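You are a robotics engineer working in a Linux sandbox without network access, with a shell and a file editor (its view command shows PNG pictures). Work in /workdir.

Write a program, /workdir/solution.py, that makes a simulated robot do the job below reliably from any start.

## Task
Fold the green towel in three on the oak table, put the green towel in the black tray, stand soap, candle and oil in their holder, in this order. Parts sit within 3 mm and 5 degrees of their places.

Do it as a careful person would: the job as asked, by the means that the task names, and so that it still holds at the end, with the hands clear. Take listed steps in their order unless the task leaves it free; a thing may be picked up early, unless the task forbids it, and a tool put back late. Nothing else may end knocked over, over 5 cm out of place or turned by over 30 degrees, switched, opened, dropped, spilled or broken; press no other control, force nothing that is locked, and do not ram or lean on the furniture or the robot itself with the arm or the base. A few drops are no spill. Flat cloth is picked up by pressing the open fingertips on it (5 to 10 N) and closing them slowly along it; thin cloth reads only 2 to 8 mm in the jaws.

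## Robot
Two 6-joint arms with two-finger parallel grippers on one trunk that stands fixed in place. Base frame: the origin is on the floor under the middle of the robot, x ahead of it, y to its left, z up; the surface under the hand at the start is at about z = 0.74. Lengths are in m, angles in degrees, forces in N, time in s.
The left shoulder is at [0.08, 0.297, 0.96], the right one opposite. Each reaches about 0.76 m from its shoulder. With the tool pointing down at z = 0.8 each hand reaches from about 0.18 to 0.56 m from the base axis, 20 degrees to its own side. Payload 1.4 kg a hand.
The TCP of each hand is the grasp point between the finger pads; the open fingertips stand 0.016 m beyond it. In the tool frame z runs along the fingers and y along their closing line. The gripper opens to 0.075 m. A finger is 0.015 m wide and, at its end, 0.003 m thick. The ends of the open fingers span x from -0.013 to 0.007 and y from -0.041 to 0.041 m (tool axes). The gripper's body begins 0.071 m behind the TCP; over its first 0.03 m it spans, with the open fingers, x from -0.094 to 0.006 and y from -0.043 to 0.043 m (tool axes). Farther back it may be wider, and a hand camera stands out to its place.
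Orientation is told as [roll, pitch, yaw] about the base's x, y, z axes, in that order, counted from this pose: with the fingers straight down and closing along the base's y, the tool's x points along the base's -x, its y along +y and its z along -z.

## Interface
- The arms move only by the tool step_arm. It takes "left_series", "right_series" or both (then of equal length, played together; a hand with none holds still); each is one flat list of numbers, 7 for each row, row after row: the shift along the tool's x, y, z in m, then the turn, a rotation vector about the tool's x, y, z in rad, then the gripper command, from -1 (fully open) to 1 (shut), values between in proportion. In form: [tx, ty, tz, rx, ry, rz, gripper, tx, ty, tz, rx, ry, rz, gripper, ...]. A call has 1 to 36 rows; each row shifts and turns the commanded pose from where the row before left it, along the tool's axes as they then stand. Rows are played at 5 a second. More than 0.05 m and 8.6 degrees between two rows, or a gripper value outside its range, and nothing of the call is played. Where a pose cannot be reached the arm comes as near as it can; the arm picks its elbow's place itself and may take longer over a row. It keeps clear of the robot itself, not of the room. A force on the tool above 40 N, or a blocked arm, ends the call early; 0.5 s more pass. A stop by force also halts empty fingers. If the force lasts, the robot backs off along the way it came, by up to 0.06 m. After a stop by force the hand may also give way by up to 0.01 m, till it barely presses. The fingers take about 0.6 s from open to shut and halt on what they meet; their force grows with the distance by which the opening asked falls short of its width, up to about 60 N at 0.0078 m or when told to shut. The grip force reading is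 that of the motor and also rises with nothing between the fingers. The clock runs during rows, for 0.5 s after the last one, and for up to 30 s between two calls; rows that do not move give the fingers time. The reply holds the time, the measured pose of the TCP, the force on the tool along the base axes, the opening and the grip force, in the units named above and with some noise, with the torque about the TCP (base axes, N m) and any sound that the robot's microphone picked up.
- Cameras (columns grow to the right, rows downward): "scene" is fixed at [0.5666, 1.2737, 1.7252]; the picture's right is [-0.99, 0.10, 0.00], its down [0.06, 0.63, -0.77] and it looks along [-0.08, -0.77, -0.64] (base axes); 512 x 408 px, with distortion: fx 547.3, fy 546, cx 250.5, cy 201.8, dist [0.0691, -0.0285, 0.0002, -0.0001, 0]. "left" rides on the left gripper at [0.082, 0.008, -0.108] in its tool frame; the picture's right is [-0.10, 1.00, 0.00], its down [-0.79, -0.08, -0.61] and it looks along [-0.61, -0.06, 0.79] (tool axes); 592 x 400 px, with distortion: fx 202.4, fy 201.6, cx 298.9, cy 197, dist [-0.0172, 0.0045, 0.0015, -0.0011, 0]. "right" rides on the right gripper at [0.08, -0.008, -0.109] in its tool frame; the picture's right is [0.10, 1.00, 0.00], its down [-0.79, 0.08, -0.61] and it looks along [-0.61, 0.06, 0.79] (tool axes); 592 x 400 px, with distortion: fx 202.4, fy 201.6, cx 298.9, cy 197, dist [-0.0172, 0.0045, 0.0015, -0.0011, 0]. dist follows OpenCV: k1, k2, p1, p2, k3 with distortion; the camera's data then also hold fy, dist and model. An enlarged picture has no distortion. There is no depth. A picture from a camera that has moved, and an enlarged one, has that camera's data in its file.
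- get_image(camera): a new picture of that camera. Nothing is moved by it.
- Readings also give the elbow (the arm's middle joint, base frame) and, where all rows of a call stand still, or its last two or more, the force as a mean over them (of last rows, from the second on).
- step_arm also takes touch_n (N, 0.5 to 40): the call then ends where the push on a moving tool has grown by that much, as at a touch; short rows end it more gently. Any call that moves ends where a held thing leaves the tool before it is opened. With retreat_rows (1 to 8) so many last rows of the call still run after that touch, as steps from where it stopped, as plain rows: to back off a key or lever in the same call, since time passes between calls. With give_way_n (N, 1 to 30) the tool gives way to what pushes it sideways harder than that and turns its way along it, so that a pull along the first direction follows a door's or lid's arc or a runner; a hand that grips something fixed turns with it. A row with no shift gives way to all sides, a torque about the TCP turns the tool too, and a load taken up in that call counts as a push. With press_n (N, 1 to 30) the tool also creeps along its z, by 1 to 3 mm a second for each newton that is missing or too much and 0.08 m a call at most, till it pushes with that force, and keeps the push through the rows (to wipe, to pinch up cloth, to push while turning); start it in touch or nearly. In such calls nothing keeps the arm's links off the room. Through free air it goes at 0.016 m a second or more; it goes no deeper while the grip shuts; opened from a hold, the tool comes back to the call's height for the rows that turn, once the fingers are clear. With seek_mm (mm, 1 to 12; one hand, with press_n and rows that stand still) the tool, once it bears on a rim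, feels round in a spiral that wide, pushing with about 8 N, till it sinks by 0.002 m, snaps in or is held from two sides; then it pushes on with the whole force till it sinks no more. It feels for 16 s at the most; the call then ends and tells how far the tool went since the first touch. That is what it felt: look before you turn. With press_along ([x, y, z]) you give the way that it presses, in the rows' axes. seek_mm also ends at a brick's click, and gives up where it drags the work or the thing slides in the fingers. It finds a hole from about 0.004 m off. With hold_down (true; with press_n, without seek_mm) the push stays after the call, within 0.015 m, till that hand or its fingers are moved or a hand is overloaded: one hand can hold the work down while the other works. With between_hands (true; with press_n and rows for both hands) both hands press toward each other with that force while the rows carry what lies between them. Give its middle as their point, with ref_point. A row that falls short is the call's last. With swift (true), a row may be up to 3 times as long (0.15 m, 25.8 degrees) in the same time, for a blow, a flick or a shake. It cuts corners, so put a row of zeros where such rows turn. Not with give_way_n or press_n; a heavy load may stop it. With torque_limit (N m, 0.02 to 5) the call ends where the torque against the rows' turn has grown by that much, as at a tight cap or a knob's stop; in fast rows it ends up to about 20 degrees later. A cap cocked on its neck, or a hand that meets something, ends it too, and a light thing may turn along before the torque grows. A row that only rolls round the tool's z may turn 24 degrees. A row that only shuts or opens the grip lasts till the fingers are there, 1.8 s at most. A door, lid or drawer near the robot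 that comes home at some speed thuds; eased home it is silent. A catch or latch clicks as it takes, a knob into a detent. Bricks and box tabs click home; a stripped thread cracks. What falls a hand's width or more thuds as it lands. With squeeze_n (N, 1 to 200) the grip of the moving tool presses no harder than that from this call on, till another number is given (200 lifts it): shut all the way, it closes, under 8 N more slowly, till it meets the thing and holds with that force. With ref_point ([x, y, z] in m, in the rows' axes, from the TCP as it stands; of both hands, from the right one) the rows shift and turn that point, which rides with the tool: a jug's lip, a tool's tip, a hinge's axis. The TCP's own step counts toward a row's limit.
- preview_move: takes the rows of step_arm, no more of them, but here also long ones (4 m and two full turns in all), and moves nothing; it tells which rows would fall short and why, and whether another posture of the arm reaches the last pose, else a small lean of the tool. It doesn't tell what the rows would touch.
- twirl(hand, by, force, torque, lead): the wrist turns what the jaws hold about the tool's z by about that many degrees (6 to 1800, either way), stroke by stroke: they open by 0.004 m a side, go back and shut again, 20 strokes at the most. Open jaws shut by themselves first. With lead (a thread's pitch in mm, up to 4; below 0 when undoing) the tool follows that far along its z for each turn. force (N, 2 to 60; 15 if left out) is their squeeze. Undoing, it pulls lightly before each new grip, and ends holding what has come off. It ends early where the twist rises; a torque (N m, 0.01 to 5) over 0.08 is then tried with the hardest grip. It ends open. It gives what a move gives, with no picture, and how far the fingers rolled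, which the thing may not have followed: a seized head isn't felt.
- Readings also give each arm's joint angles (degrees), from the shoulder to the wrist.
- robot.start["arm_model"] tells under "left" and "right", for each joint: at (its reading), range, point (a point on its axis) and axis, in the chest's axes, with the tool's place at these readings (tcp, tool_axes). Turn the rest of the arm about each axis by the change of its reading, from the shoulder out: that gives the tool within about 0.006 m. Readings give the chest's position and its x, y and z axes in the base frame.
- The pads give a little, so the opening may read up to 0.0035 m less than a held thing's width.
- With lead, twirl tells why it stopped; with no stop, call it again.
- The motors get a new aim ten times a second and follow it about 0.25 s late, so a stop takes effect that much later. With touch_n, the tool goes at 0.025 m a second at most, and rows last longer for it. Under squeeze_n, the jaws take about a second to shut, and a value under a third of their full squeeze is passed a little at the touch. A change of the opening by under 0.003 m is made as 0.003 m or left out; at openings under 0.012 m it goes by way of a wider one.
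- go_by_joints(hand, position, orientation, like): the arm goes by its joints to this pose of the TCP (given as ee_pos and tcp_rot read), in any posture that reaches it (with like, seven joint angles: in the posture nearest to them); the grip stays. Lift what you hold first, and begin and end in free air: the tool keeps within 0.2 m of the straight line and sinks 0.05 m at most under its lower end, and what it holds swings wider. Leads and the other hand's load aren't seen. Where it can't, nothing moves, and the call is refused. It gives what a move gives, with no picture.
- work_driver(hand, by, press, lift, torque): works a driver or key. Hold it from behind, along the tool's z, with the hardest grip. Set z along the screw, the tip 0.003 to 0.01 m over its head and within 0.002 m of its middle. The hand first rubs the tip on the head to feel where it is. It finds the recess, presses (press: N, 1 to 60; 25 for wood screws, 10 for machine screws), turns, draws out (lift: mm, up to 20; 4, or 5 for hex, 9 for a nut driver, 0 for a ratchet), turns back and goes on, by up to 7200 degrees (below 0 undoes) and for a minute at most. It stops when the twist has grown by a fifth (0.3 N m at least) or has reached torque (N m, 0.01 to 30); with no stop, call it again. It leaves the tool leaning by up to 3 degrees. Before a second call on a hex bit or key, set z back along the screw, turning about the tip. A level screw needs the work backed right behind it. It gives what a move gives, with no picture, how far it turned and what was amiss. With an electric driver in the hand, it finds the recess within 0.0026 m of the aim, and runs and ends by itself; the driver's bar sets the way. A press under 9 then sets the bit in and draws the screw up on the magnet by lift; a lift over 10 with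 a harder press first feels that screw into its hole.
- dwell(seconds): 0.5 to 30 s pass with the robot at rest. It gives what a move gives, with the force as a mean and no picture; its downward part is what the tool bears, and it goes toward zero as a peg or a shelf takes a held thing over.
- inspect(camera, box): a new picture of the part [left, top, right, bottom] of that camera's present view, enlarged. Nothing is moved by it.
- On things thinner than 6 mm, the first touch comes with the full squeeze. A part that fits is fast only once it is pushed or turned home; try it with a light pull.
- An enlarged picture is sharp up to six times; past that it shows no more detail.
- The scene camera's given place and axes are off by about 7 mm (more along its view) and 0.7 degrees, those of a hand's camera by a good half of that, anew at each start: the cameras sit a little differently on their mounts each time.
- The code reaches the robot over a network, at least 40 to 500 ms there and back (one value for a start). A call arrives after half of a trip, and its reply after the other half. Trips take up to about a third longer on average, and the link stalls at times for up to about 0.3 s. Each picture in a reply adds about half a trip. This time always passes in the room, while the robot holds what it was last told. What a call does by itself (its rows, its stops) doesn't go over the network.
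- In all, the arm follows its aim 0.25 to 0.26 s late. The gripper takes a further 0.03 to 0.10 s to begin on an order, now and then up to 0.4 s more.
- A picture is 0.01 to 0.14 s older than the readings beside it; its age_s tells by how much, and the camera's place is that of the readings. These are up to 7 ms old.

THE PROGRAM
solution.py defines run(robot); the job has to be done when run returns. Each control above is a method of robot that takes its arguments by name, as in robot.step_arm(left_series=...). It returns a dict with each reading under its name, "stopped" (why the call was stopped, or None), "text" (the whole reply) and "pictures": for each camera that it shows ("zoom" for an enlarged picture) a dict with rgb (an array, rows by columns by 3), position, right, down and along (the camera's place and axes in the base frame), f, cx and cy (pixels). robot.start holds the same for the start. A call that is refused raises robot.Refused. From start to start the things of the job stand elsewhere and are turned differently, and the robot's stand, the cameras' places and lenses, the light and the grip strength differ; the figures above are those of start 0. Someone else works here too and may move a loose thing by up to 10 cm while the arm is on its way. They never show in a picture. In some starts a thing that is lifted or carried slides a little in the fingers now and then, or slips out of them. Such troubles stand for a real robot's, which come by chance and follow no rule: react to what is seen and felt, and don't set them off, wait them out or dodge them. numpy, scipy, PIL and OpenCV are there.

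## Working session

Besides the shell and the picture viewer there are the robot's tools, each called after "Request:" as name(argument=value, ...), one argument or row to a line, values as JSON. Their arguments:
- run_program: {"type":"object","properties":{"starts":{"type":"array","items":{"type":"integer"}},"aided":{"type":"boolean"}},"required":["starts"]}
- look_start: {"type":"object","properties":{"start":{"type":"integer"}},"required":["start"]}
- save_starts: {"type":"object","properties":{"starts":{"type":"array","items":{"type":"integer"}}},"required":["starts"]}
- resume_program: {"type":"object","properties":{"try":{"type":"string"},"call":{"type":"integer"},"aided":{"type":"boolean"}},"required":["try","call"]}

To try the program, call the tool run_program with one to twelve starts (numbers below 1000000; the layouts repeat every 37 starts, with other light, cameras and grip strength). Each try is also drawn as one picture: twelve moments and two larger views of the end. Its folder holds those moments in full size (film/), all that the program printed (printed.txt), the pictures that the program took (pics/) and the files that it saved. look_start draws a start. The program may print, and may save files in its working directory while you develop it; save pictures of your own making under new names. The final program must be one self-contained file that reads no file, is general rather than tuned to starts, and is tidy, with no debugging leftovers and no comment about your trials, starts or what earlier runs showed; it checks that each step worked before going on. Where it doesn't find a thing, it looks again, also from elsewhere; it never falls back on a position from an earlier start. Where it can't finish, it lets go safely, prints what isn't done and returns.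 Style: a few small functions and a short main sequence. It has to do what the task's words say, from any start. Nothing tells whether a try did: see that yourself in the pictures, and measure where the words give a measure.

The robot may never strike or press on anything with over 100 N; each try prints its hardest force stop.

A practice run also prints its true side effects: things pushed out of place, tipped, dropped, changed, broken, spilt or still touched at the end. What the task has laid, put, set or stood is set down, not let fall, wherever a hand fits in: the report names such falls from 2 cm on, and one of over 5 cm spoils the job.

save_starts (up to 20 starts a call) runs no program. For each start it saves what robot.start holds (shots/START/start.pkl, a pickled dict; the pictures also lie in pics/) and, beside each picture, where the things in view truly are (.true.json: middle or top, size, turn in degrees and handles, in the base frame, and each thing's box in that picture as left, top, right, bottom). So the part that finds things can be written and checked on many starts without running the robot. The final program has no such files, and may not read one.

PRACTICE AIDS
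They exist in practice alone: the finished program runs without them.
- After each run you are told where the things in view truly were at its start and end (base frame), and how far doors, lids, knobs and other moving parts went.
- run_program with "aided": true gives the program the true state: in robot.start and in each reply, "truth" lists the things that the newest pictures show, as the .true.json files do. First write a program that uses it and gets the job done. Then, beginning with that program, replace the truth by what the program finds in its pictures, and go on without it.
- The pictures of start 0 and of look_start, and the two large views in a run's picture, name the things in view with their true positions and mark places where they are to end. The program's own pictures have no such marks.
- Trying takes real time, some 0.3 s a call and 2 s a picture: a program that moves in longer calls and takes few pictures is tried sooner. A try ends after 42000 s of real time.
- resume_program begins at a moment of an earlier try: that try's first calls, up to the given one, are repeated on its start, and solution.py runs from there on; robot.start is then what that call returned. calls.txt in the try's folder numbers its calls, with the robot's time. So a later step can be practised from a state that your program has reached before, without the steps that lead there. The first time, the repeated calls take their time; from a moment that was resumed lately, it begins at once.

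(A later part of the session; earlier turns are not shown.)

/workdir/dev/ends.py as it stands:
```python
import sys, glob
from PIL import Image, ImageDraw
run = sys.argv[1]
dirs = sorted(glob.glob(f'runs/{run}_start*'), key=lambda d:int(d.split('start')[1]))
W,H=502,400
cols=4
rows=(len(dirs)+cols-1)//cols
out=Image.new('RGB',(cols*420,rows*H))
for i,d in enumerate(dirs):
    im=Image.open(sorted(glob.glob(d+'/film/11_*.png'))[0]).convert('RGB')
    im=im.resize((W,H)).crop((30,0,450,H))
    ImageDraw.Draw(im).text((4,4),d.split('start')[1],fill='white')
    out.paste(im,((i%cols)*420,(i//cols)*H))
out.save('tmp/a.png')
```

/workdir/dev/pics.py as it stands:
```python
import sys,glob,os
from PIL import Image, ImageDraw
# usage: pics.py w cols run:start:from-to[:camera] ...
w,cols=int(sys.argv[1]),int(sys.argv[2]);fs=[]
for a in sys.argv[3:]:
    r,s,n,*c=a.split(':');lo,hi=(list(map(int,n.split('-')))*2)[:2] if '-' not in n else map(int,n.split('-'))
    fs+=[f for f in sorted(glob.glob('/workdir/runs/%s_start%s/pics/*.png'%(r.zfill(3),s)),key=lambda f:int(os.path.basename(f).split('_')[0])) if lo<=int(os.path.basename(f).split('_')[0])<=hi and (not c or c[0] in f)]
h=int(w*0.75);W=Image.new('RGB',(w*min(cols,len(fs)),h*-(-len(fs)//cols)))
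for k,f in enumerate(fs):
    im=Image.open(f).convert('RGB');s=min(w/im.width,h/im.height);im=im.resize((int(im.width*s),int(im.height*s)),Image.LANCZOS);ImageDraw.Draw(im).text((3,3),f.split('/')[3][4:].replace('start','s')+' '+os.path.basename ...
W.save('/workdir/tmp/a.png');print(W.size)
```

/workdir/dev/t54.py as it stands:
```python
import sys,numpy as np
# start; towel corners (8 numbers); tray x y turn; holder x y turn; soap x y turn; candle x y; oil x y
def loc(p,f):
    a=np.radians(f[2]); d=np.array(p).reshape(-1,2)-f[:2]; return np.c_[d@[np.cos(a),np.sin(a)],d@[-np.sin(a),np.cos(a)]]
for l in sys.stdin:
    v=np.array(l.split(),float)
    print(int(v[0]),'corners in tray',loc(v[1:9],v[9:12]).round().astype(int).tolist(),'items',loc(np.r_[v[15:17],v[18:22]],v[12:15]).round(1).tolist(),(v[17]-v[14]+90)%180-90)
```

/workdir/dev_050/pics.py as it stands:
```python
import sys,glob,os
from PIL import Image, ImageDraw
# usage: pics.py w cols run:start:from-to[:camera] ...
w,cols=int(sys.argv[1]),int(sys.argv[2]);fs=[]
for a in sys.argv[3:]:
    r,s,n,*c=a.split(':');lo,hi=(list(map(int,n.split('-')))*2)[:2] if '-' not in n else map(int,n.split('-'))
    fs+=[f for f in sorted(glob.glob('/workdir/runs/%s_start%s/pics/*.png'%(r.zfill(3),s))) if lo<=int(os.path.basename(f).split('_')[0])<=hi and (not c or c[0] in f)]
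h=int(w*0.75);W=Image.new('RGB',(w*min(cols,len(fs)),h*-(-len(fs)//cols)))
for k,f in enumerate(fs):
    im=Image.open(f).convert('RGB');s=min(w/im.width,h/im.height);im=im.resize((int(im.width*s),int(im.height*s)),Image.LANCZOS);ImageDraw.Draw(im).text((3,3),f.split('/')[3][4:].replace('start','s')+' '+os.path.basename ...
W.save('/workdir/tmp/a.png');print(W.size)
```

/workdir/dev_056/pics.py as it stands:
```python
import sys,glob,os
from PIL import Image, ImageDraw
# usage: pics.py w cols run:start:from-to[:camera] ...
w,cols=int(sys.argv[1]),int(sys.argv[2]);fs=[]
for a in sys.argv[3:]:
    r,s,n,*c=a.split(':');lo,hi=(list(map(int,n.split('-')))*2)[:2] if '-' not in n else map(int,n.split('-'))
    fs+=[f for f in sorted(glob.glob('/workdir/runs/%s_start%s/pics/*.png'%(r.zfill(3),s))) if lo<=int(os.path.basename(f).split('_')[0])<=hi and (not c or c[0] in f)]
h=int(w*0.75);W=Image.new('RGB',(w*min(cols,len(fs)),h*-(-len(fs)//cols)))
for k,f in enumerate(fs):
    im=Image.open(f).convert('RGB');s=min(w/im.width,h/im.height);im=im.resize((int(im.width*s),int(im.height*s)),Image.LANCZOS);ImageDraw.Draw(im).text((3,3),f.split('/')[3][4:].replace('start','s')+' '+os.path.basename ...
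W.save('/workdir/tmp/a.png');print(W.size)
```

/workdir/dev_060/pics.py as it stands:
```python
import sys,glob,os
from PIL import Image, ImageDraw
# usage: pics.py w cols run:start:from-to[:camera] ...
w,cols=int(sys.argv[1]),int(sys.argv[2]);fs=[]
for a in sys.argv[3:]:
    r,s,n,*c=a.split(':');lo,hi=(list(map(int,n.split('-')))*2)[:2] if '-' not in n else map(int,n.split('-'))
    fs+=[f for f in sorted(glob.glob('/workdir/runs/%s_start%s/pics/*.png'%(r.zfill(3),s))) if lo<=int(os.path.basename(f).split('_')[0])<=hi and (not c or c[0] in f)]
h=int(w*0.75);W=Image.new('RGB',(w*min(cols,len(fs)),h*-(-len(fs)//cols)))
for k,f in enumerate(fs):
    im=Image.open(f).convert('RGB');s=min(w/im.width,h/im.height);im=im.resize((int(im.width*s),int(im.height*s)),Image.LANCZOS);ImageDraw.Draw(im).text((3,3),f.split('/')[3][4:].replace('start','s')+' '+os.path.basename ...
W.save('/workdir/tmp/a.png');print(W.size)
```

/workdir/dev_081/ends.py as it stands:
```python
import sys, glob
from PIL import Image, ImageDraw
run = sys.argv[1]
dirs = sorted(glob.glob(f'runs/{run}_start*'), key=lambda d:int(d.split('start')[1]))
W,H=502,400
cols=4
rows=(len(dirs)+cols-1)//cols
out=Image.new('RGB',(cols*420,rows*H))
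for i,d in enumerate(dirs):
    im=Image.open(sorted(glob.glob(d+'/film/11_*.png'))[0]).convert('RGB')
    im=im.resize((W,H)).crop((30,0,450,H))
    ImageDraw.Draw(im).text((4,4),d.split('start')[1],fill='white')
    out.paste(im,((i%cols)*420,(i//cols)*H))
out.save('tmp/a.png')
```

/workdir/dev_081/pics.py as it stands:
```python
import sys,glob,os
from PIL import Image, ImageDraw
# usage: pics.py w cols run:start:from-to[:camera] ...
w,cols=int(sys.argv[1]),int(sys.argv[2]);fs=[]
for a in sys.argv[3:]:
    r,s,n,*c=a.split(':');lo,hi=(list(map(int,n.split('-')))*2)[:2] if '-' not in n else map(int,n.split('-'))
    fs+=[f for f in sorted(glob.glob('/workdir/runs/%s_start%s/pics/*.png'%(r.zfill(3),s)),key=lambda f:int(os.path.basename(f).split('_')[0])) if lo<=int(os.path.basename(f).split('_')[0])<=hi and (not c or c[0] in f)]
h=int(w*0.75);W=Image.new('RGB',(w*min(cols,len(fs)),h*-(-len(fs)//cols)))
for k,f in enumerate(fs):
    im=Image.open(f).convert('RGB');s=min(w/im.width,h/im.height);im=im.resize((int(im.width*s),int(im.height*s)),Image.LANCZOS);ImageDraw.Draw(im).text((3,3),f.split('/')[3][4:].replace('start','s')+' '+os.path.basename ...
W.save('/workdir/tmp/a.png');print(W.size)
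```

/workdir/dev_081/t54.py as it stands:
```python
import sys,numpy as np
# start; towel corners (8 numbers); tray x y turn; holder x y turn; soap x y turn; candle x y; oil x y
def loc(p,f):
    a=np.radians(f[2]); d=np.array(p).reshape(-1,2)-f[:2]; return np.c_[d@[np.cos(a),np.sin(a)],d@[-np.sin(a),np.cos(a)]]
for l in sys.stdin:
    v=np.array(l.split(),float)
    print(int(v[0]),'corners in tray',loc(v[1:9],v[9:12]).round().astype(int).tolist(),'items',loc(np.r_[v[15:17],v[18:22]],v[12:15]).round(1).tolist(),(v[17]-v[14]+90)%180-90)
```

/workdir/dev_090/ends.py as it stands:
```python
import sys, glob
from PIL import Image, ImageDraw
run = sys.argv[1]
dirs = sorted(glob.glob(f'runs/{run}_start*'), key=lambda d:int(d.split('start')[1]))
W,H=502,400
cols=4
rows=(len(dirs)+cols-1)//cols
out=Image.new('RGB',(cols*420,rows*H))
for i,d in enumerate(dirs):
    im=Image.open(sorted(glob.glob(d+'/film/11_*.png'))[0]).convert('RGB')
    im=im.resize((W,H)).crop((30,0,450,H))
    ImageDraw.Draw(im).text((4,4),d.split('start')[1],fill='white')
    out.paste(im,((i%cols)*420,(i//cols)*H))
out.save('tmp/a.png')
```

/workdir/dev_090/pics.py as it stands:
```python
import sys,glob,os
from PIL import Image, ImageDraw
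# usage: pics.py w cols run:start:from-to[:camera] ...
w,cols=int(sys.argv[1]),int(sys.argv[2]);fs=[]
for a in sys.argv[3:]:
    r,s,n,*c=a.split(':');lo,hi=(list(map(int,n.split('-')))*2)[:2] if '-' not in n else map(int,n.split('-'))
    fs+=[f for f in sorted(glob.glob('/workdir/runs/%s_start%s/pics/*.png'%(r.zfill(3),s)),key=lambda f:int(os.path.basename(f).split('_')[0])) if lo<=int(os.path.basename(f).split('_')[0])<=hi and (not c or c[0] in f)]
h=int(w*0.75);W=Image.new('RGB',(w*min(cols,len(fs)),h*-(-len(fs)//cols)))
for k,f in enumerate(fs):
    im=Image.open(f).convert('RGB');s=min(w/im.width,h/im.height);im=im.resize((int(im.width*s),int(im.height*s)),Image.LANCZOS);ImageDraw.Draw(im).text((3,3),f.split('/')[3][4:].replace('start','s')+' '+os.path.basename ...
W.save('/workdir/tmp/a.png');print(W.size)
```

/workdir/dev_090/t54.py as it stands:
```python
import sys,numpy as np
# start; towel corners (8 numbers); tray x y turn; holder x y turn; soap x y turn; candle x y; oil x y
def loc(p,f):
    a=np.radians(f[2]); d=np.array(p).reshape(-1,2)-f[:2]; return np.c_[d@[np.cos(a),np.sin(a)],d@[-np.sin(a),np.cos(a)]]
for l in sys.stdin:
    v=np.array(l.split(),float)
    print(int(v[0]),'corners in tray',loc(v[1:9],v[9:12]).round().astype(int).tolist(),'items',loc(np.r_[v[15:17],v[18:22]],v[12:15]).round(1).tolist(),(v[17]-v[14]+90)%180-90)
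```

View /workdir/runs/091_start2112/film.png

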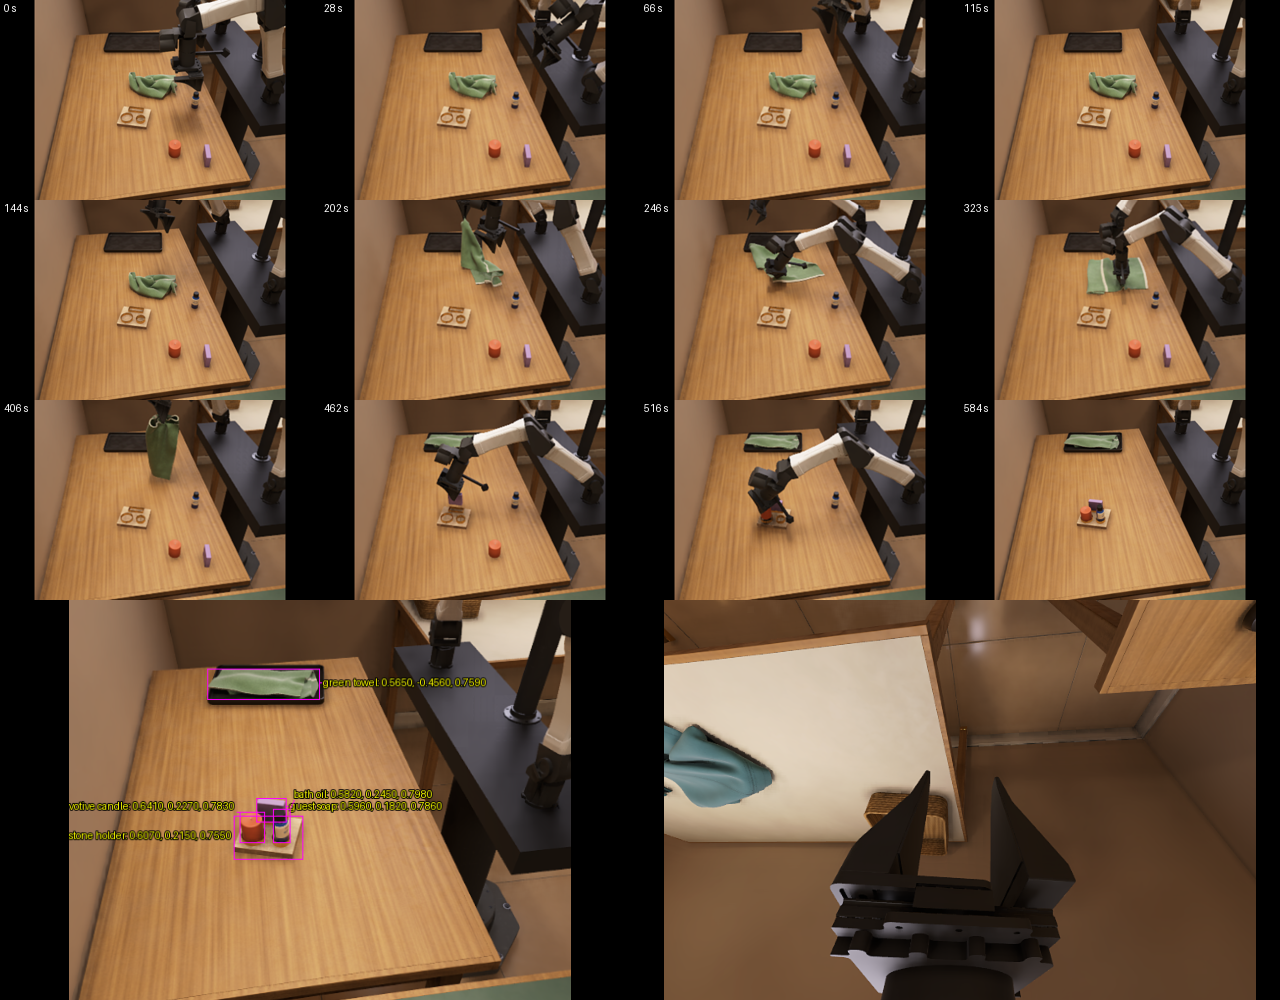

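Request:
run_program(
  starts=[2096,2097,2098,2099,2100,2101,2102,2103,2104,2105,2154,2155],
)

```text
start 2096: the program ran to its end; ended at 625 s after 319 calls; force stops 0; side effects: none; picture: runs/097_start2096/film.png
truly, at the start (base frame, m): green towel middle [0.46, 0.047, 0.766], its own corners [[0.345, 0.109, 0.748], [0.44, 0.112, 0.743], [0.586, -0.03, 0.743], [0.456, 0.113, 0.747]], 20% lying open; oak table top [0.485, 0.07, 0.74], turned 90.0 degrees; guest tray top [0.352, -0.344, 0.745], turned -95.0 degrees; stone holder middle [0.45, 0.545, 0.755], turned 66.0 degrees; guest soap middle [0.367, 0.377, 0.77], turned -162.0 degrees; votive candle middle [0.289, 0.521, 0.767], turned 123.0 degrees; bath oil middle [0.2, 0.476, 0.782], turned 176.0 degrees; black tray middle [0.352, -0.344, 0.751], turned -95.0 degrees
truly, at the end (base frame, m): green towel middle [0.35, -0.349, 0.755], its own corners [[0.217, -0.271, 0.759], [0.509, -0.313, 0.759], [0.508, -0.428, 0.769], [0.213, -0.421, 0.766]], 35% lying open; oak table top [0.485, 0.07, 0.74], turned 90.0 degrees; guest tray top [0.352, -0.344, 0.745], turned -95.0 degrees; stone holder middle [0.45, 0.545, 0.755], turned 66.0 degrees; guest soap middle [0.418, 0.559, 0.786], turned -115.0 degrees; votive candle middle [0.457, 0.512, 0.783], turned -169.0 degrees; bath oil middle [0.483, 0.567, 0.798], turned 169.0 degrees
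Trouble: the candle has slid in the fingers

start 2097: the program ran to its end; ended at 630 s after 342 calls; force stops 0; side effects: none; picture: runs/097_start2097/film.png
truly, at the start (base frame, m): green towel middle [0.556, -0.229, 0.77], its own corners [[0.508, -0.111, 0.745], [0.586, -0.183, 0.743], [0.615, -0.359, 0.743], [0.601, -0.186, 0.743]], 18% lying open; oak table top [0.585, -0.23, 0.74], turned 90.0 degrees; guest tray top [0.46, -0.55, 0.745], turned -106.0 degrees; stone holder middle [0.65, 0.079, 0.755], turned -125.0 degrees; guest soap middle [0.316, 0.167, 0.77], turned -110.0 degrees; votive candle middle [0.46, 0.071, 0.767], turned 149.0 degrees; bath oil middle [0.46, 0.278, 0.782], turned 73.0 degrees; black pebble middle [0.41, 0.631, 0.748], turned -93.0 degrees; red pebble middle [0.495, 0.638, 0.749], turned -95.0 degrees; grey pebble middle [0.411, 0.774, 0.749], turned -86.0 degrees; candle cup middle [0.58, 0.63, 0.746], turned 90.0 degrees; black tray middle [0.46, -0.55, 0.751], turned -106.0 degrees
truly, at the end (base frame, m): green towel middle [0.46, -0.54, 0.756], its own corners [[0.356, -0.421, 0.771], [0.633, -0.524, 0.754], [0.588, -0.628, 0.766], [0.308, -0.541, 0.757]], 36% lying open; oak table top [0.585, -0.23, 0.74], turned 90.0 degrees; guest tray top [0.459, -0.55, 0.745], turned -106.0 degrees; stone holder middle [0.615, 0.1, 0.755], turned -138.0 degrees; guest soap middle [0.639, 0.073, 0.786], turned -139.0 degrees; votive candle middle [0.623, 0.134, 0.783], turned -120.0 degrees; bath oil middle [0.576, 0.093, 0.798], turned 65.0 degrees

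start 2098: the program ran to its end; ended at 472 s after 287 calls; force stops 0; side effects: none; picture: runs/097_start2098/film.png
truly, at the start (base frame, m): green towel middle [0.476, -0.023, 0.763], its own corners [[0.377, 0.067, 0.749], [0.475, 0.03, 0.744], [0.567, -0.144, 0.743], [0.505, 0.031, 0.743]], 25% lying open; oak table top [0.485, -0.03, 0.74], turned 90.0 degrees; guest tray top [0.454, -0.39, 0.745], turned -109.0 degrees; stone holder middle [0.531, 0.456, 0.755], turned 40.0 degrees; guest soap middle [0.304, 0.257, 0.77], turned 95.0 degrees; votive candle middle [0.457, 0.267, 0.767], turned 12.0 degrees; bath oil middle [0.391, 0.318, 0.782], turned 170.0 degrees; black pebble middle [0.31, 0.831, 0.748], turned -93.0 degrees; black tray middle [0.454, -0.39, 0.751], turned -109.0 degrees; red pebble middle [0.395, 0.838, 0.749], turned -95.0 degrees
truly, at the end (base frame, m): green towel middle [0.454, -0.392, 0.755], its own corners [[0.346, -0.282, 0.76], [0.607, -0.393, 0.76], [0.589, -0.507, 0.768], [0.304, -0.43, 0.764]], 35% lying open; oak table top [0.485, -0.03, 0.74], turned 90.0 degrees; guest tray top [0.454, -0.39, 0.745], turned -109.0 degrees; stone holder middle [0.531, 0.456, 0.755], turned 40.0 degrees; guest soap middle [0.508, 0.483, 0.786], turned -141.0 degrees; votive candle middle [0.523, 0.422, 0.783], turned 120.0 degrees; bath oil middle [0.57, 0.461, 0.798], turned 177.0 degrees
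Trouble: a move was stopped: stopped in row 8 (left hand): the held thing left the tool; the commanded pose is now the measured one

start 2099: the program ran to its end; ended at 502 s after 265 calls; force stops 0; side effects: none; picture: runs/097_start2099/film.png
truly, at the start (base frame, m): green towel middle [0.538, -0.196, 0.767], its own corners [[0.48, -0.079, 0.751], [0.565, -0.143, 0.743], [0.603, -0.332, 0.743], [0.599, -0.142, 0.743]], 20% lying open; guest tray top [0.43, -0.54, 0.745], turned -103.0 degrees; stone holder middle [0.566, 0.143, 0.755], turned 158.0 degrees; guest soap middle [0.295, 0.076, 0.77], turned 9.0 degrees; votive candle middle [0.412, 0.206, 0.767], turned -159.0 degrees; bath oil middle [0.523, 0.269, 0.782], turned 99.0 degrees; black pebble middle [0.359, 0.681, 0.748], turned -93.0 degrees; red pebble middle [0.445, 0.689, 0.749], turned -95.0 degrees; candle cup middle [0.53, 0.68, 0.746], turned 90.0 degrees
truly, at the end (base frame, m): green towel middle [0.432, -0.527, 0.754], its own corners [[0.563, -0.624, 0.754], [0.273, -0.552, 0.758], [0.336, -0.408, 0.774], [0.606, -0.52, 0.748]], 37% lying open; oak table top [0.535, -0.18, 0.74], turned 90.0 degrees; guest tray top [0.43, -0.54, 0.745], turned -103.0 degrees; stone holder middle [0.566, 0.143, 0.755], turned 158.0 degrees; guest soap middle [0.553, 0.111, 0.786], turned -22.0 degrees; votive candle middle [0.6, 0.151, 0.783], turned -166.0 degrees; bath oil middle [0.544, 0.174, 0.798], turned 48.0 degrees

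start 2100: the program ran to its end; ended at 924 s after 395 calls; force stops 0; side effects: none; picture: runs/097_start2100/film.png
truly, at the start (base frame, m): green towel middle [0.514, -0.077, 0.768], its own corners [[0.439, 0.024, 0.748], [0.53, -0.015, 0.743], [0.614, -0.188, 0.743], [0.525, -0.015, 0.761]], 18% lying open; guest tray top [0.5, -0.436, 0.745], turned -100.0 degrees; stone holder middle [0.47, 0.228, 0.755], turned 43.0 degrees; guest soap middle [0.278, 0.403, 0.77], turned -136.0 degrees; votive candle middle [0.386, 0.372, 0.767], turned -126.0 degrees; bath oil middle [0.314, 0.278, 0.782], turned 146.0 degrees
truly, at the end (base frame, m): green towel middle [0.504, -0.421, 0.756], its own corners [[0.643, -0.503, 0.754], [0.348, -0.459, 0.759], [0.396, -0.313, 0.777], [0.678, -0.396, 0.757]], 35% lying open; oak table top [0.535, -0.08, 0.74], turned 90.0 degrees; guest tray top [0.5, -0.436, 0.745], turned -100.0 degrees; stone holder middle [0.47, 0.228, 0.755], turned 43.0 degrees; guest soap middle [0.442, 0.258, 0.787], turned -137.0 degrees; votive candle middle [0.463, 0.193, 0.784], turned -154.0 degrees; bath oil middle [0.475, 0.233, 0.79], turned 3.0 degrees
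Trouble: a move was stopped: stopped in row 14 (left hand): the held thing left the tool; the commanded pose is now the measured one
Trouble: the oil is out of reach
Trouble: the oil is out of reach
Trouble: the oil is out of reach
Trouble: the oil is out of reach
Trouble: the oil is out of reach
Trouble: the oil is out of reach
Trouble: the oil is out of reach
Trouble: the oil is out of reach
Trouble: the oil is out of reach
Trouble: the oil is out of reach
Trouble: the oil is out of reach
Not done: stand the oil in the holder

start 2101: the program ran to its end; ended at 777 s after 420 calls; force stops 0; side effects: none; picture: runs/097_start2101/film.png
truly, at the start (base frame, m): green towel middle [0.433, 0.174, 0.769], its own corners [[0.34, 0.258, 0.748], [0.43, 0.236, 0.743], [0.551, 0.085, 0.743], [0.46, 0.244, 0.743]], 18% lying open; oak table top [0.485, 0.17, 0.74], turned 90.0 degrees; guest tray top [0.375, -0.187, 0.745], turned -68.0 degrees; stone holder middle [0.33, 0.415, 0.755], turned -9.0 degrees; guest soap middle [0.407, 0.639, 0.77], turned -24.0 degrees; votive candle middle [0.483, 0.529, 0.767], turned 58.0 degrees; bath oil middle [0.52, 0.645, 0.782], turned 152.0 degrees; black tray middle [0.375, -0.187, 0.751], turned -68.0 degrees
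truly, at the end (base frame, m): green towel middle [0.384, -0.191, 0.754], its own corners [[0.226, -0.191, 0.757], [0.497, -0.08, 0.751], [0.558, -0.169, 0.765], [0.306, -0.325, 0.761]], 37% lying open; oak table top [0.485, 0.17, 0.74], turned 90.0 degrees; guest tray top [0.375, -0.187, 0.745], turned -68.0 degrees; stone holder middle [0.33, 0.416, 0.755], turned -9.0 degrees; guest soap middle [0.337, 0.45, 0.786], turned -9.0 degrees; votive candle middle [0.3, 0.399, 0.783], turned 65.0 degrees; bath oil middle [0.36, 0.391, 0.798], turned -161.0 degrees
Trouble: the item does not go into its seat

start 2102: the program ran to its end; ended at 428 s after 256 calls; force stops 0; side effects: none; picture: runs/097_start2102/film.png
truly, at the start (base frame, m): green towel middle [0.492, -0.033, 0.766], its own corners [[0.388, 0.033, 0.751], [0.486, 0.028, 0.743], [0.62, -0.109, 0.743], [0.486, 0.037, 0.743]], 18% lying open; oak table top [0.535, -0.08, 0.74], turned 90.0 degrees; guest tray top [0.413, -0.449, 0.745], turned -85.0 degrees; stone holder middle [0.613, 0.168, 0.755], turned -73.0 degrees; guest soap middle [0.315, 0.2, 0.77], turned -63.0 degrees; votive candle middle [0.312, 0.36, 0.767], turned 130.0 degrees; bath oil middle [0.517, 0.341, 0.782], turned -99.0 degrees; black tray middle [0.413, -0.449, 0.751], turned -85.0 degrees
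truly, at the end (base frame, m): green towel middle [0.406, -0.433, 0.757], its own corners [[0.555, -0.487, 0.753], [0.26, -0.493, 0.757], [0.284, -0.35, 0.765], [0.565, -0.373, 0.748]], 34% lying open; oak table top [0.535, -0.08, 0.74], turned 90.0 degrees; guest tray top [0.413, -0.449, 0.745], turned -85.0 degrees; stone holder middle [0.613, 0.168, 0.755], turned -73.0 degrees; guest soap middle [0.648, 0.178, 0.786], turned -73.0 degrees; votive candle middle [0.586, 0.19, 0.783], turned 176.0 degrees; bath oil middle [0.604, 0.13, 0.798], turned -126.0 degrees

start 2103: the program ran to its end; ended at 530 s after 332 calls; force stops 0; side effects: none; picture: runs/097_start2103/film.png
truly, at the start (base frame, m): green towel middle [0.412, 0.005, 0.77], its own corners [[0.304, 0.079, 0.746], [0.402, 0.066, 0.743], [0.545, -0.078, 0.743], [0.411, 0.067, 0.743]], 18% lying open; oak table top [0.485, -0.03, 0.74], turned 90.0 degrees; guest tray top [0.471, -0.304, 0.745], turned -93.0 degrees; stone holder middle [0.513, 0.393, 0.755], turned 87.0 degrees; guest soap middle [0.358, 0.105, 0.77], turned 63.0 degrees; votive candle middle [0.489, 0.193, 0.767], turned -101.0 degrees; bath oil middle [0.393, 0.398, 0.782], turned -76.0 degrees; black tray middle [0.471, -0.304, 0.751], turned -93.0 degrees
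truly, at the end (base frame, m): green towel middle [0.474, -0.315, 0.755], its own corners [[0.342, -0.231, 0.758], [0.635, -0.273, 0.763], [0.624, -0.404, 0.767], [0.333, -0.383, 0.767]], 34% lying open; oak table top [0.485, -0.03, 0.74], turned 90.0 degrees; guest tray top [0.471, -0.304, 0.745], turned -93.0 degrees; stone holder middle [0.513, 0.393, 0.755], turned 87.0 degrees; guest soap middle [0.478, 0.395, 0.786], turned -93.0 degrees; votive candle middle [0.533, 0.364, 0.783], turned 112.0 degrees; bath oil middle [0.537, 0.425, 0.798], turned -169.0 degrees
Trouble: the fingers close on something else or on nothing
Trouble: the oil has slid in the fingers

start 2104: the program ran to its end; ended at 670 s after 343 calls; force stops 0; side effects: none; picture: runs/097_start2104/film.png
truly, at the start (base frame, m): green towel middle [0.469, 0.017, 0.766], its own corners [[0.355, 0.08, 0.747], [0.461, 0.075, 0.743], [0.587, -0.07, 0.748], [0.438, 0.085, 0.745]], 20% lying open; oak table top [0.585, -0.03, 0.74], turned 90.0 degrees; guest tray top [0.523, -0.398, 0.745], turned -109.0 degrees; stone holder middle [0.737, 0.377, 0.755], turned -46.0 degrees; guest soap middle [0.538, 0.193, 0.77], turned 180.0 degrees; votive candle middle [0.341, 0.378, 0.767], turned -145.0 degrees; bath oil middle [0.35, 0.297, 0.782], turned -132.0 degrees
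truly, at the end (base frame, m): green towel middle [0.524, -0.411, 0.755], its own corners [[0.412, -0.302, 0.756], [0.685, -0.419, 0.757], [0.656, -0.533, 0.759], [0.376, -0.454, 0.773]], 37% lying open; oak table top [0.585, -0.03, 0.74], turned 90.0 degrees; guest tray top [0.523, -0.398, 0.745], turned -109.0 degrees; stone holder middle [0.706, 0.38, 0.755], turned -61.0 degrees; guest soap middle [0.737, 0.397, 0.786], turned 119.0 degrees; votive candle middle [0.675, 0.395, 0.783], turned -62.0 degrees; bath oil middle [0.704, 0.341, 0.798], turned -28.0 degrees

start 2105: the program ran to its end; ended at 615 s after 395 calls; force stops 0; side effects: none; picture: runs/097_start2105/film.png
truly, at the start (base frame, m): green towel middle [0.565, -0.186, 0.767], its own corners [[0.459, -0.109, 0.751], [0.573, -0.133, 0.743], [0.669, -0.288, 0.743], [0.594, -0.134, 0.743]], 19% lying open; oak table top [0.585, -0.13, 0.74], turned 90.0 degrees; guest tray top [0.491, -0.41, 0.745], turned -82.0 degrees; stone holder middle [0.681, 0.246, 0.755], turned -51.0 degrees; guest soap middle [0.467, 0.186, 0.77], turned 133.0 degrees; votive candle middle [0.325, 0.36, 0.767], turned -93.0 degrees; bath oil middle [0.468, 0.091, 0.782], turned -100.0 degrees; black pebble middle [0.41, 0.731, 0.748], turned -93.0 degrees; red pebble middle [0.495, 0.738, 0.749], turned -95.0 degrees; candle cup middle [0.58, 0.73, 0.746], turned 90.0 degrees; black tray middle [0.491, -0.41, 0.751], turned -82.0 degrees; grey pebble middle [0.411, 0.874, 0.749], turned -86.0 degrees; candle cup middle [0.58, 0.81, 0.746], turned 90.0 degrees; white pebble middle [0.494, 0.885, 0.748], turned -84.0 degrees
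truly, at the end (base frame, m): green towel middle [0.483, -0.407, 0.754], its own corners [[0.639, -0.456, 0.759], [0.343, -0.49, 0.755], [0.348, -0.335, 0.773], [0.643, -0.339, 0.753]], 36% lying open; oak table top [0.585, -0.13, 0.74], turned 90.0 degrees; guest tray top [0.491, -0.41, 0.745], turned -82.0 degrees; stone holder middle [0.653, 0.245, 0.755], turned -39.0 degrees; guest soap middle [0.676, 0.273, 0.786], turned 141.0 degrees; votive candle middle [0.619, 0.247, 0.783], turned -25.0 degrees; bath oil middle [0.667, 0.208, 0.798], turned -95.0 degrees
Trouble: a move was stopped: stopped in row 4 (left hand): the held thing left the tool; the commanded pose is now the measured one
Trouble: the soap has slid in the fingers

start 2154: the program ran to its end; ended at 973 s after 562 calls; force stops 0; side effects: none; picture: runs/097_start2154/film.png
truly, at the start (base frame, m): green towel middle [0.514, -0.101, 0.768], its own corners [[0.476, 0.019, 0.748], [0.55, -0.053, 0.743], [0.563, -0.238, 0.743], [0.589, -0.06, 0.743]], 19% lying open; oak table top [0.534, -0.152, 0.74], turned 45.0 degrees; guest tray top [0.209, -0.346, 0.745], turned -117.0 degrees; stone holder middle [0.771, 0.251, 0.755], turned 135.0 degrees; guest soap middle [0.642, 0.251, 0.77], turned 148.0 degrees; votive candle middle [0.506, 0.114, 0.767], turned -49.0 degrees; bath oil middle [0.453, 0.194, 0.782], turned 94.0 degrees; black tray middle [0.209, -0.346, 0.751], turned -117.0 degrees
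truly, at the end (base frame, m): green towel middle [0.208, -0.345, 0.756], its own corners [[0.058, -0.369, 0.768], [0.322, -0.464, 0.752], [0.354, -0.375, 0.753], [0.094, -0.241, 0.758]], 37% lying open; oak table top [0.534, -0.152, 0.74], turned 45.0 degrees; guest tray top [0.211, -0.347, 0.745], turned -118.0 degrees; stone holder middle [0.741, 0.257, 0.755], turned 138.0 degrees; guest soap middle [0.717, 0.231, 0.786], turned 138.0 degrees; votive candle middle [0.775, 0.253, 0.783], turned -35.0 degrees; bath oil middle [0.73, 0.294, 0.798], turned 126.0 degrees; black tray middle [0.211, -0.347, 0.751], turned -118.0 degrees
Trouble: a move was stopped: stopped in row 6 (right hand): the held thing left the tool; the commanded pose is now the measured one
Trouble: the holder has not come along
Trouble: the soap has slid in the fingers
Trouble: a move was stopped: stopped in row 5 (left hand): the held thing left the tool; the commanded pose is now the measured one

start 2155: the program ran to its end; ended at 722 s after 382 calls; force stops 0; side effects: none; picture: runs/097_start2155/film.png
truly, at the start (base frame, m): green towel middle [0.592, -0.071, 0.766], its own corners [[0.498, 0.009, 0.746], [0.585, -0.013, 0.743], [0.704, -0.171, 0.744], [0.615, -0.008, 0.743]], 20% lying open; oak table top [0.635, -0.08, 0.74], turned 90.0 degrees; guest tray top [0.53, -0.383, 0.745], turned -73.0 degrees; stone holder middle [0.739, 0.379, 0.755], turned -12.0 degrees; guest soap middle [0.537, 0.248, 0.77], turned 114.0 degrees; votive candle middle [0.373, 0.225, 0.767], turned -132.0 degrees; bath oil middle [0.512, 0.148, 0.782], turned -179.0 degrees
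truly, at the end (base frame, m): green towel middle [0.537, -0.37, 0.754], its own corners [[0.698, -0.394, 0.755], [0.41, -0.473, 0.756], [0.4, -0.317, 0.767], [0.689, -0.281, 0.764]], 36% lying open; oak table top [0.635, -0.08, 0.74], turned 90.0 degrees; guest tray top [0.53, -0.383, 0.745], turned -73.0 degrees; stone holder middle [0.707, 0.368, 0.755], turned 1.0 degrees; guest soap middle [0.706, 0.403, 0.786], turned -179.0 degrees; votive candle middle [0.68, 0.347, 0.783], turned -41.0 degrees; bath oil middle [0.741, 0.348, 0.798], turned -22.0 degrees
Trouble: the soap has slid in the fingers
Trouble: the candle is not where it was
```

```bash
cd /workdir; cp -r dev dev_097; python dev/t54.py <<'EOF'
2096 217 -271 509 -313 508 -428 213 -421 352 -344 -95 450 545 66 418 559 -115 457 512 483 567
2097 356 -421 633 -524 588 -628 308 -541 459 -550 -106 615 100 -138 639 73 -139 623 134 576 93
2098 346 -282 607 -393 589 -507 304 -430 454 -390 -109 531 456 40 508 483 -141 523 422 570 461
2099 563 -624 273 -552 336 -408 606 -520 430 -540 -103 566 143 158 553 111 -22 600 151 544 174
2100 643 -503 348 -459 396 -313 678 -396 500 -436 -100 470 228 43 442 258 -137 463 193 475 233
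2101 226 -191 497 -80 558 -169 306 -325 375 -187 -68 330 416 -9 337 450 -9 300 399 360 391
2102 555 -487 260 -493 284 -350 565 -373 413 -449 -85 613 168 -73 648 178 -73 586 190 604 130
2103 342 -231 635 -273 624 -404 333 -383 471 -304 -93 513 393 87 478 395 -93 533 364 537 425
2104 412 -302 685 -419 656 -533 376 -454 523 -398 -109 706 380 -61 737 397 119 675 395 704 341
2105 639 -456 343 -490 348 -335 643 -339 491 -410 -82 653 245 -39 676 273 141 619 247 667 208
2154 58 -369 322 -464 354 -375 94 -241 211 -347 -118 741 257 138 717 231 138 775 253 730 294
2155 698 -394 410 -473 400 -317 689 -281 530 -383 -73 707 368 1 706 403 -179 680 347 741 348
EOF
python dev/ends.py 097; ls runs/097_start2100/pics | grep png | sort -n | awk '{printf "%s ", $0}' | sed 's/.png//g' | cut -c900-1600
```

```text
2096 corners in tray [[-61, -141], [-45, 154], [70, 163], [89, -132]] items [[-0.2, 34.9], [-27.3, -19.8], [33.5, -21.2]] -1.0
2097 corners in tray [[-96, -135], [-73, 160], [39, 146], [33, -148]] items [[0.2, 36.1], [-28.7, -19.9], [33.7, -20.9]] -1.0
2098 corners in tray [[-67, -137], [-47, 146], [67, 166], [87, -129]] items [[-0.3, 35.5], [-28.0, -20.9], [33.1, -21.2]] -1.0
2099 corners in tray [[52, 148], [47, -150], [-107, -121], [-59, 167]] items [[0.1, 34.5], [-28.5, -20.2], [32.0, -20.5]] 0.0
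2100 corners in tray [[41, 152], [49, -146], [-103, -124], [-70, 168]] items [[-0.0, 41.0], [-29.0, -20.8], [7.1, 0.2]] 0.0
2101 corners in tray [[-52, -140], [-54, 153], [52, 176], [102, -116]] items [[1.6, 34.7], [-27.0, -21.5], [33.5, -20.0]] 0.0
2102 corners in tray [[50, 138], [30, -156], [-110, -120], [-62, 158]] items [[0.7, 36.4], [-28.9, -19.4], [33.7, -19.7]] 0.0
2103 corners in tray [[-66, -133], [-40, 162], [92, 158], [86, -134]] items [[0.2, 35.1], [-27.9, -21.5], [33.2, -22.3]] 0.0
2104 corners in tray [[-55, -136], [-33, 160], [84, 170], [101, -121]] items [[0.2, 35.4], [-28.1, -19.8], [33.1, -20.7]] 0.0
2105 corners in tray [[66, 140], [59, -158], [-94, -131], [-49, 160]] items [[0.3, 36.2], [-27.7, -19.8], [34.2, -19.9]] 0.0
2154 corners in tray [[91, -125], [51, 153], [-42, 139], [-39, -153]] items [[0.4, 35.4], [-27.9, -19.8], [32.9, -20.1]] 0.0
2155 corners in tray [[60, 157], [51, -141], [-101, -105], [-51, 182]] items [[-0.4, 35.0], [-27.4, -20.5], [33.6, -20.6]] 0.0
0_zoom 232_scene 233_zoom 234_zoom 235_zoom 236_zoom 238_left 239_zoom 244_left 247_left 248_left 249_zoom 256_left 257_zoom 259_scene 260_zoom 261_zoom 262_zoom 264_left 265_zoom 271_left 277_scene 278_zoom 279_scene 280_zoom 282_left 283_left 284_zoom 286_scene 287_zoom 290_scene 291_zoom 292_scene 293_zoom 295_left 296_left 297_zoom 299_scene 300_zoom 303_scene 304_zoom 305_scene 306_zoom 308_left 309_left 310_zoom 312_scene 313_zoom 316_scene 317_zoom 318_scene 319_zoom 321_left 322_left 323_zoom 325_scene 326_zoom 329_scene 330_zoom 331_scene 332_zoom 334_left 335_left 336_zoom 338_scene 339_zoom 342_scene 343_zoom 344_scene 345_zoom 347_left 348_left 349_zoom 351_scene 352_zoom 354_scen
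```

View /workdir/tmp/a.png

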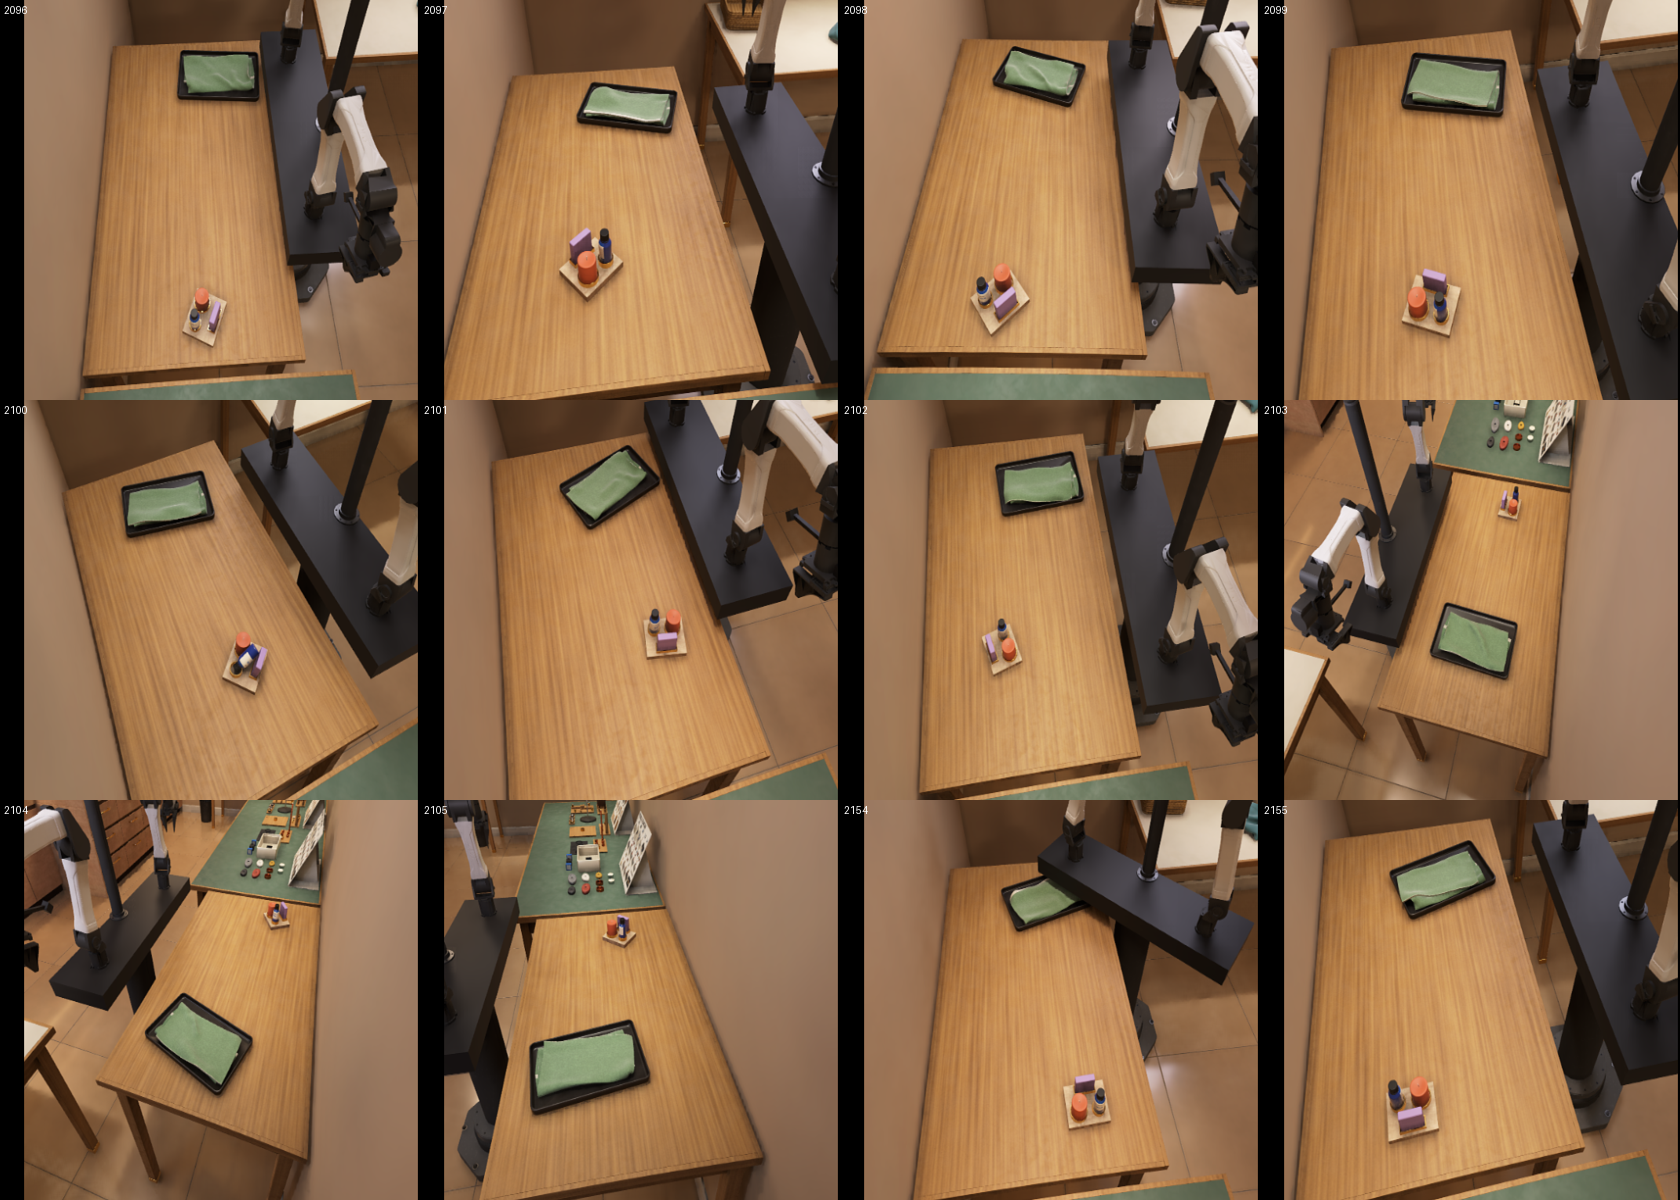

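```bash
cd /workdir; python dev/pics.py 420 4 097:2100:271-287; awk '{d=$2-p; p=$2; if ($1>185 && $1<400) printf "%s%s ", ($1%10==0? "#"$1":":""), ($4=="step_arm"? sprintf("%.1f",d): substr($4,1,3))} END {print ""}' runs/097_start2101/calls.txt
```

```text
(1680, 945)
1.1 2.6 get 1.3 #190:3.0 get get ins 1.7 1.2 3.9 2.2 1.2 1.1 #200:1.2 4.0 2.1 1.2 1.2 1.1 1.3 1.2 3.9 2.2 #210:1.1 1.2 1.1 1.2 4.0 2.1 1.2 1.1 1.3 3.9 #220:1.2 1.2 1.2 3.9 1.2 1.1 1.1 1.2 3.9 2.2 #230:1.2 1.1 1.2 1.2 1.1 4.0 2.1 1.2 1.1 1.2 #240:3.9 1.2 1.2 1.1 4.0 1.2 1.2 1.2 1.2 4.0 #250:2.1 1.1 1.2 1.2 1.3 1.2 4.0 1.1 1.2 1.2 #260:3.9 1.2 1.2 1.2 4.0 1.2 1.2 1.1 4.0 1.2 #270:1.1 1.2 4.0 2.2 1.2 1.2 1.1 4.0 2.2 1.2 #280:1.1 1.2 4.0 1.1 1.2 1.2 1.1 1.2 3.9 2.2 #290:1.2 1.1 1.3 3.9 1.3 1.1 3.2 4.0 2.1 2.5 #300:1.5 2.3 4.4 get ins get ins 3.1 get get #310:ins 4.6 get ins get ins 3.5 get get ins #320:5.0 get ins get ins 3.5 get get ins 4.9 #330:get ins 5.9 get ins 1.3 2.0 1.2 2.4 get #340:1.4 3.0 get get ins 1.8 4.1 2.1 2.1 1.7 #350:get ins 4.2 get ins ins ins 4.6 get ins #360:1.4 1.7 1.2 2.5 get 1.2 3.9 get get ins #370:1.7 1.2 3.9 2.2 2.4 3.2 1.1 1.2 1.1 1.2 #380:4.0 2.1 1.1 1.2 1.2 1.1 3.9 2.2 2.4 3.2 #390:1.8 1.5 get ins 3.0 get ins ins 4.7 get 
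```

View /workdir/tmp/a.png

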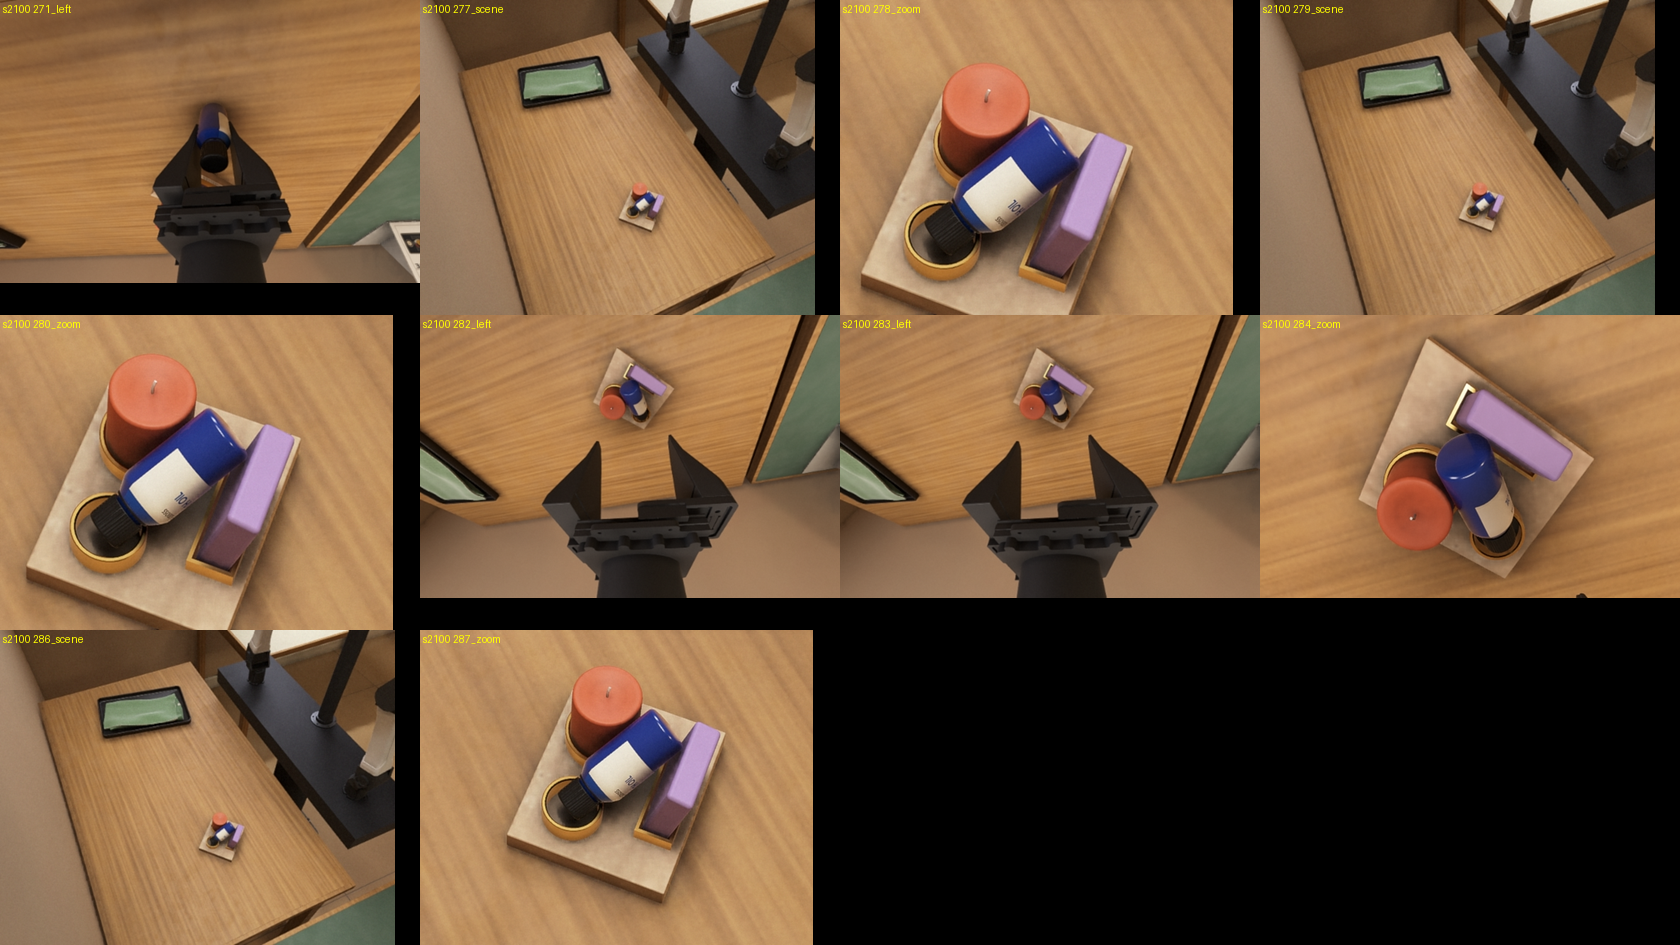

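Request:
save_starts(
  starts=[2100,2101],
)

```text
shots/2100: start.pkl, pics/000_scene.true.json, pics/000_right.true.json, pics/000_left.true.json
shots/2101: start.pkl, pics/000_scene.true.json, pics/000_right.true.json, pics/000_left.true.json
```

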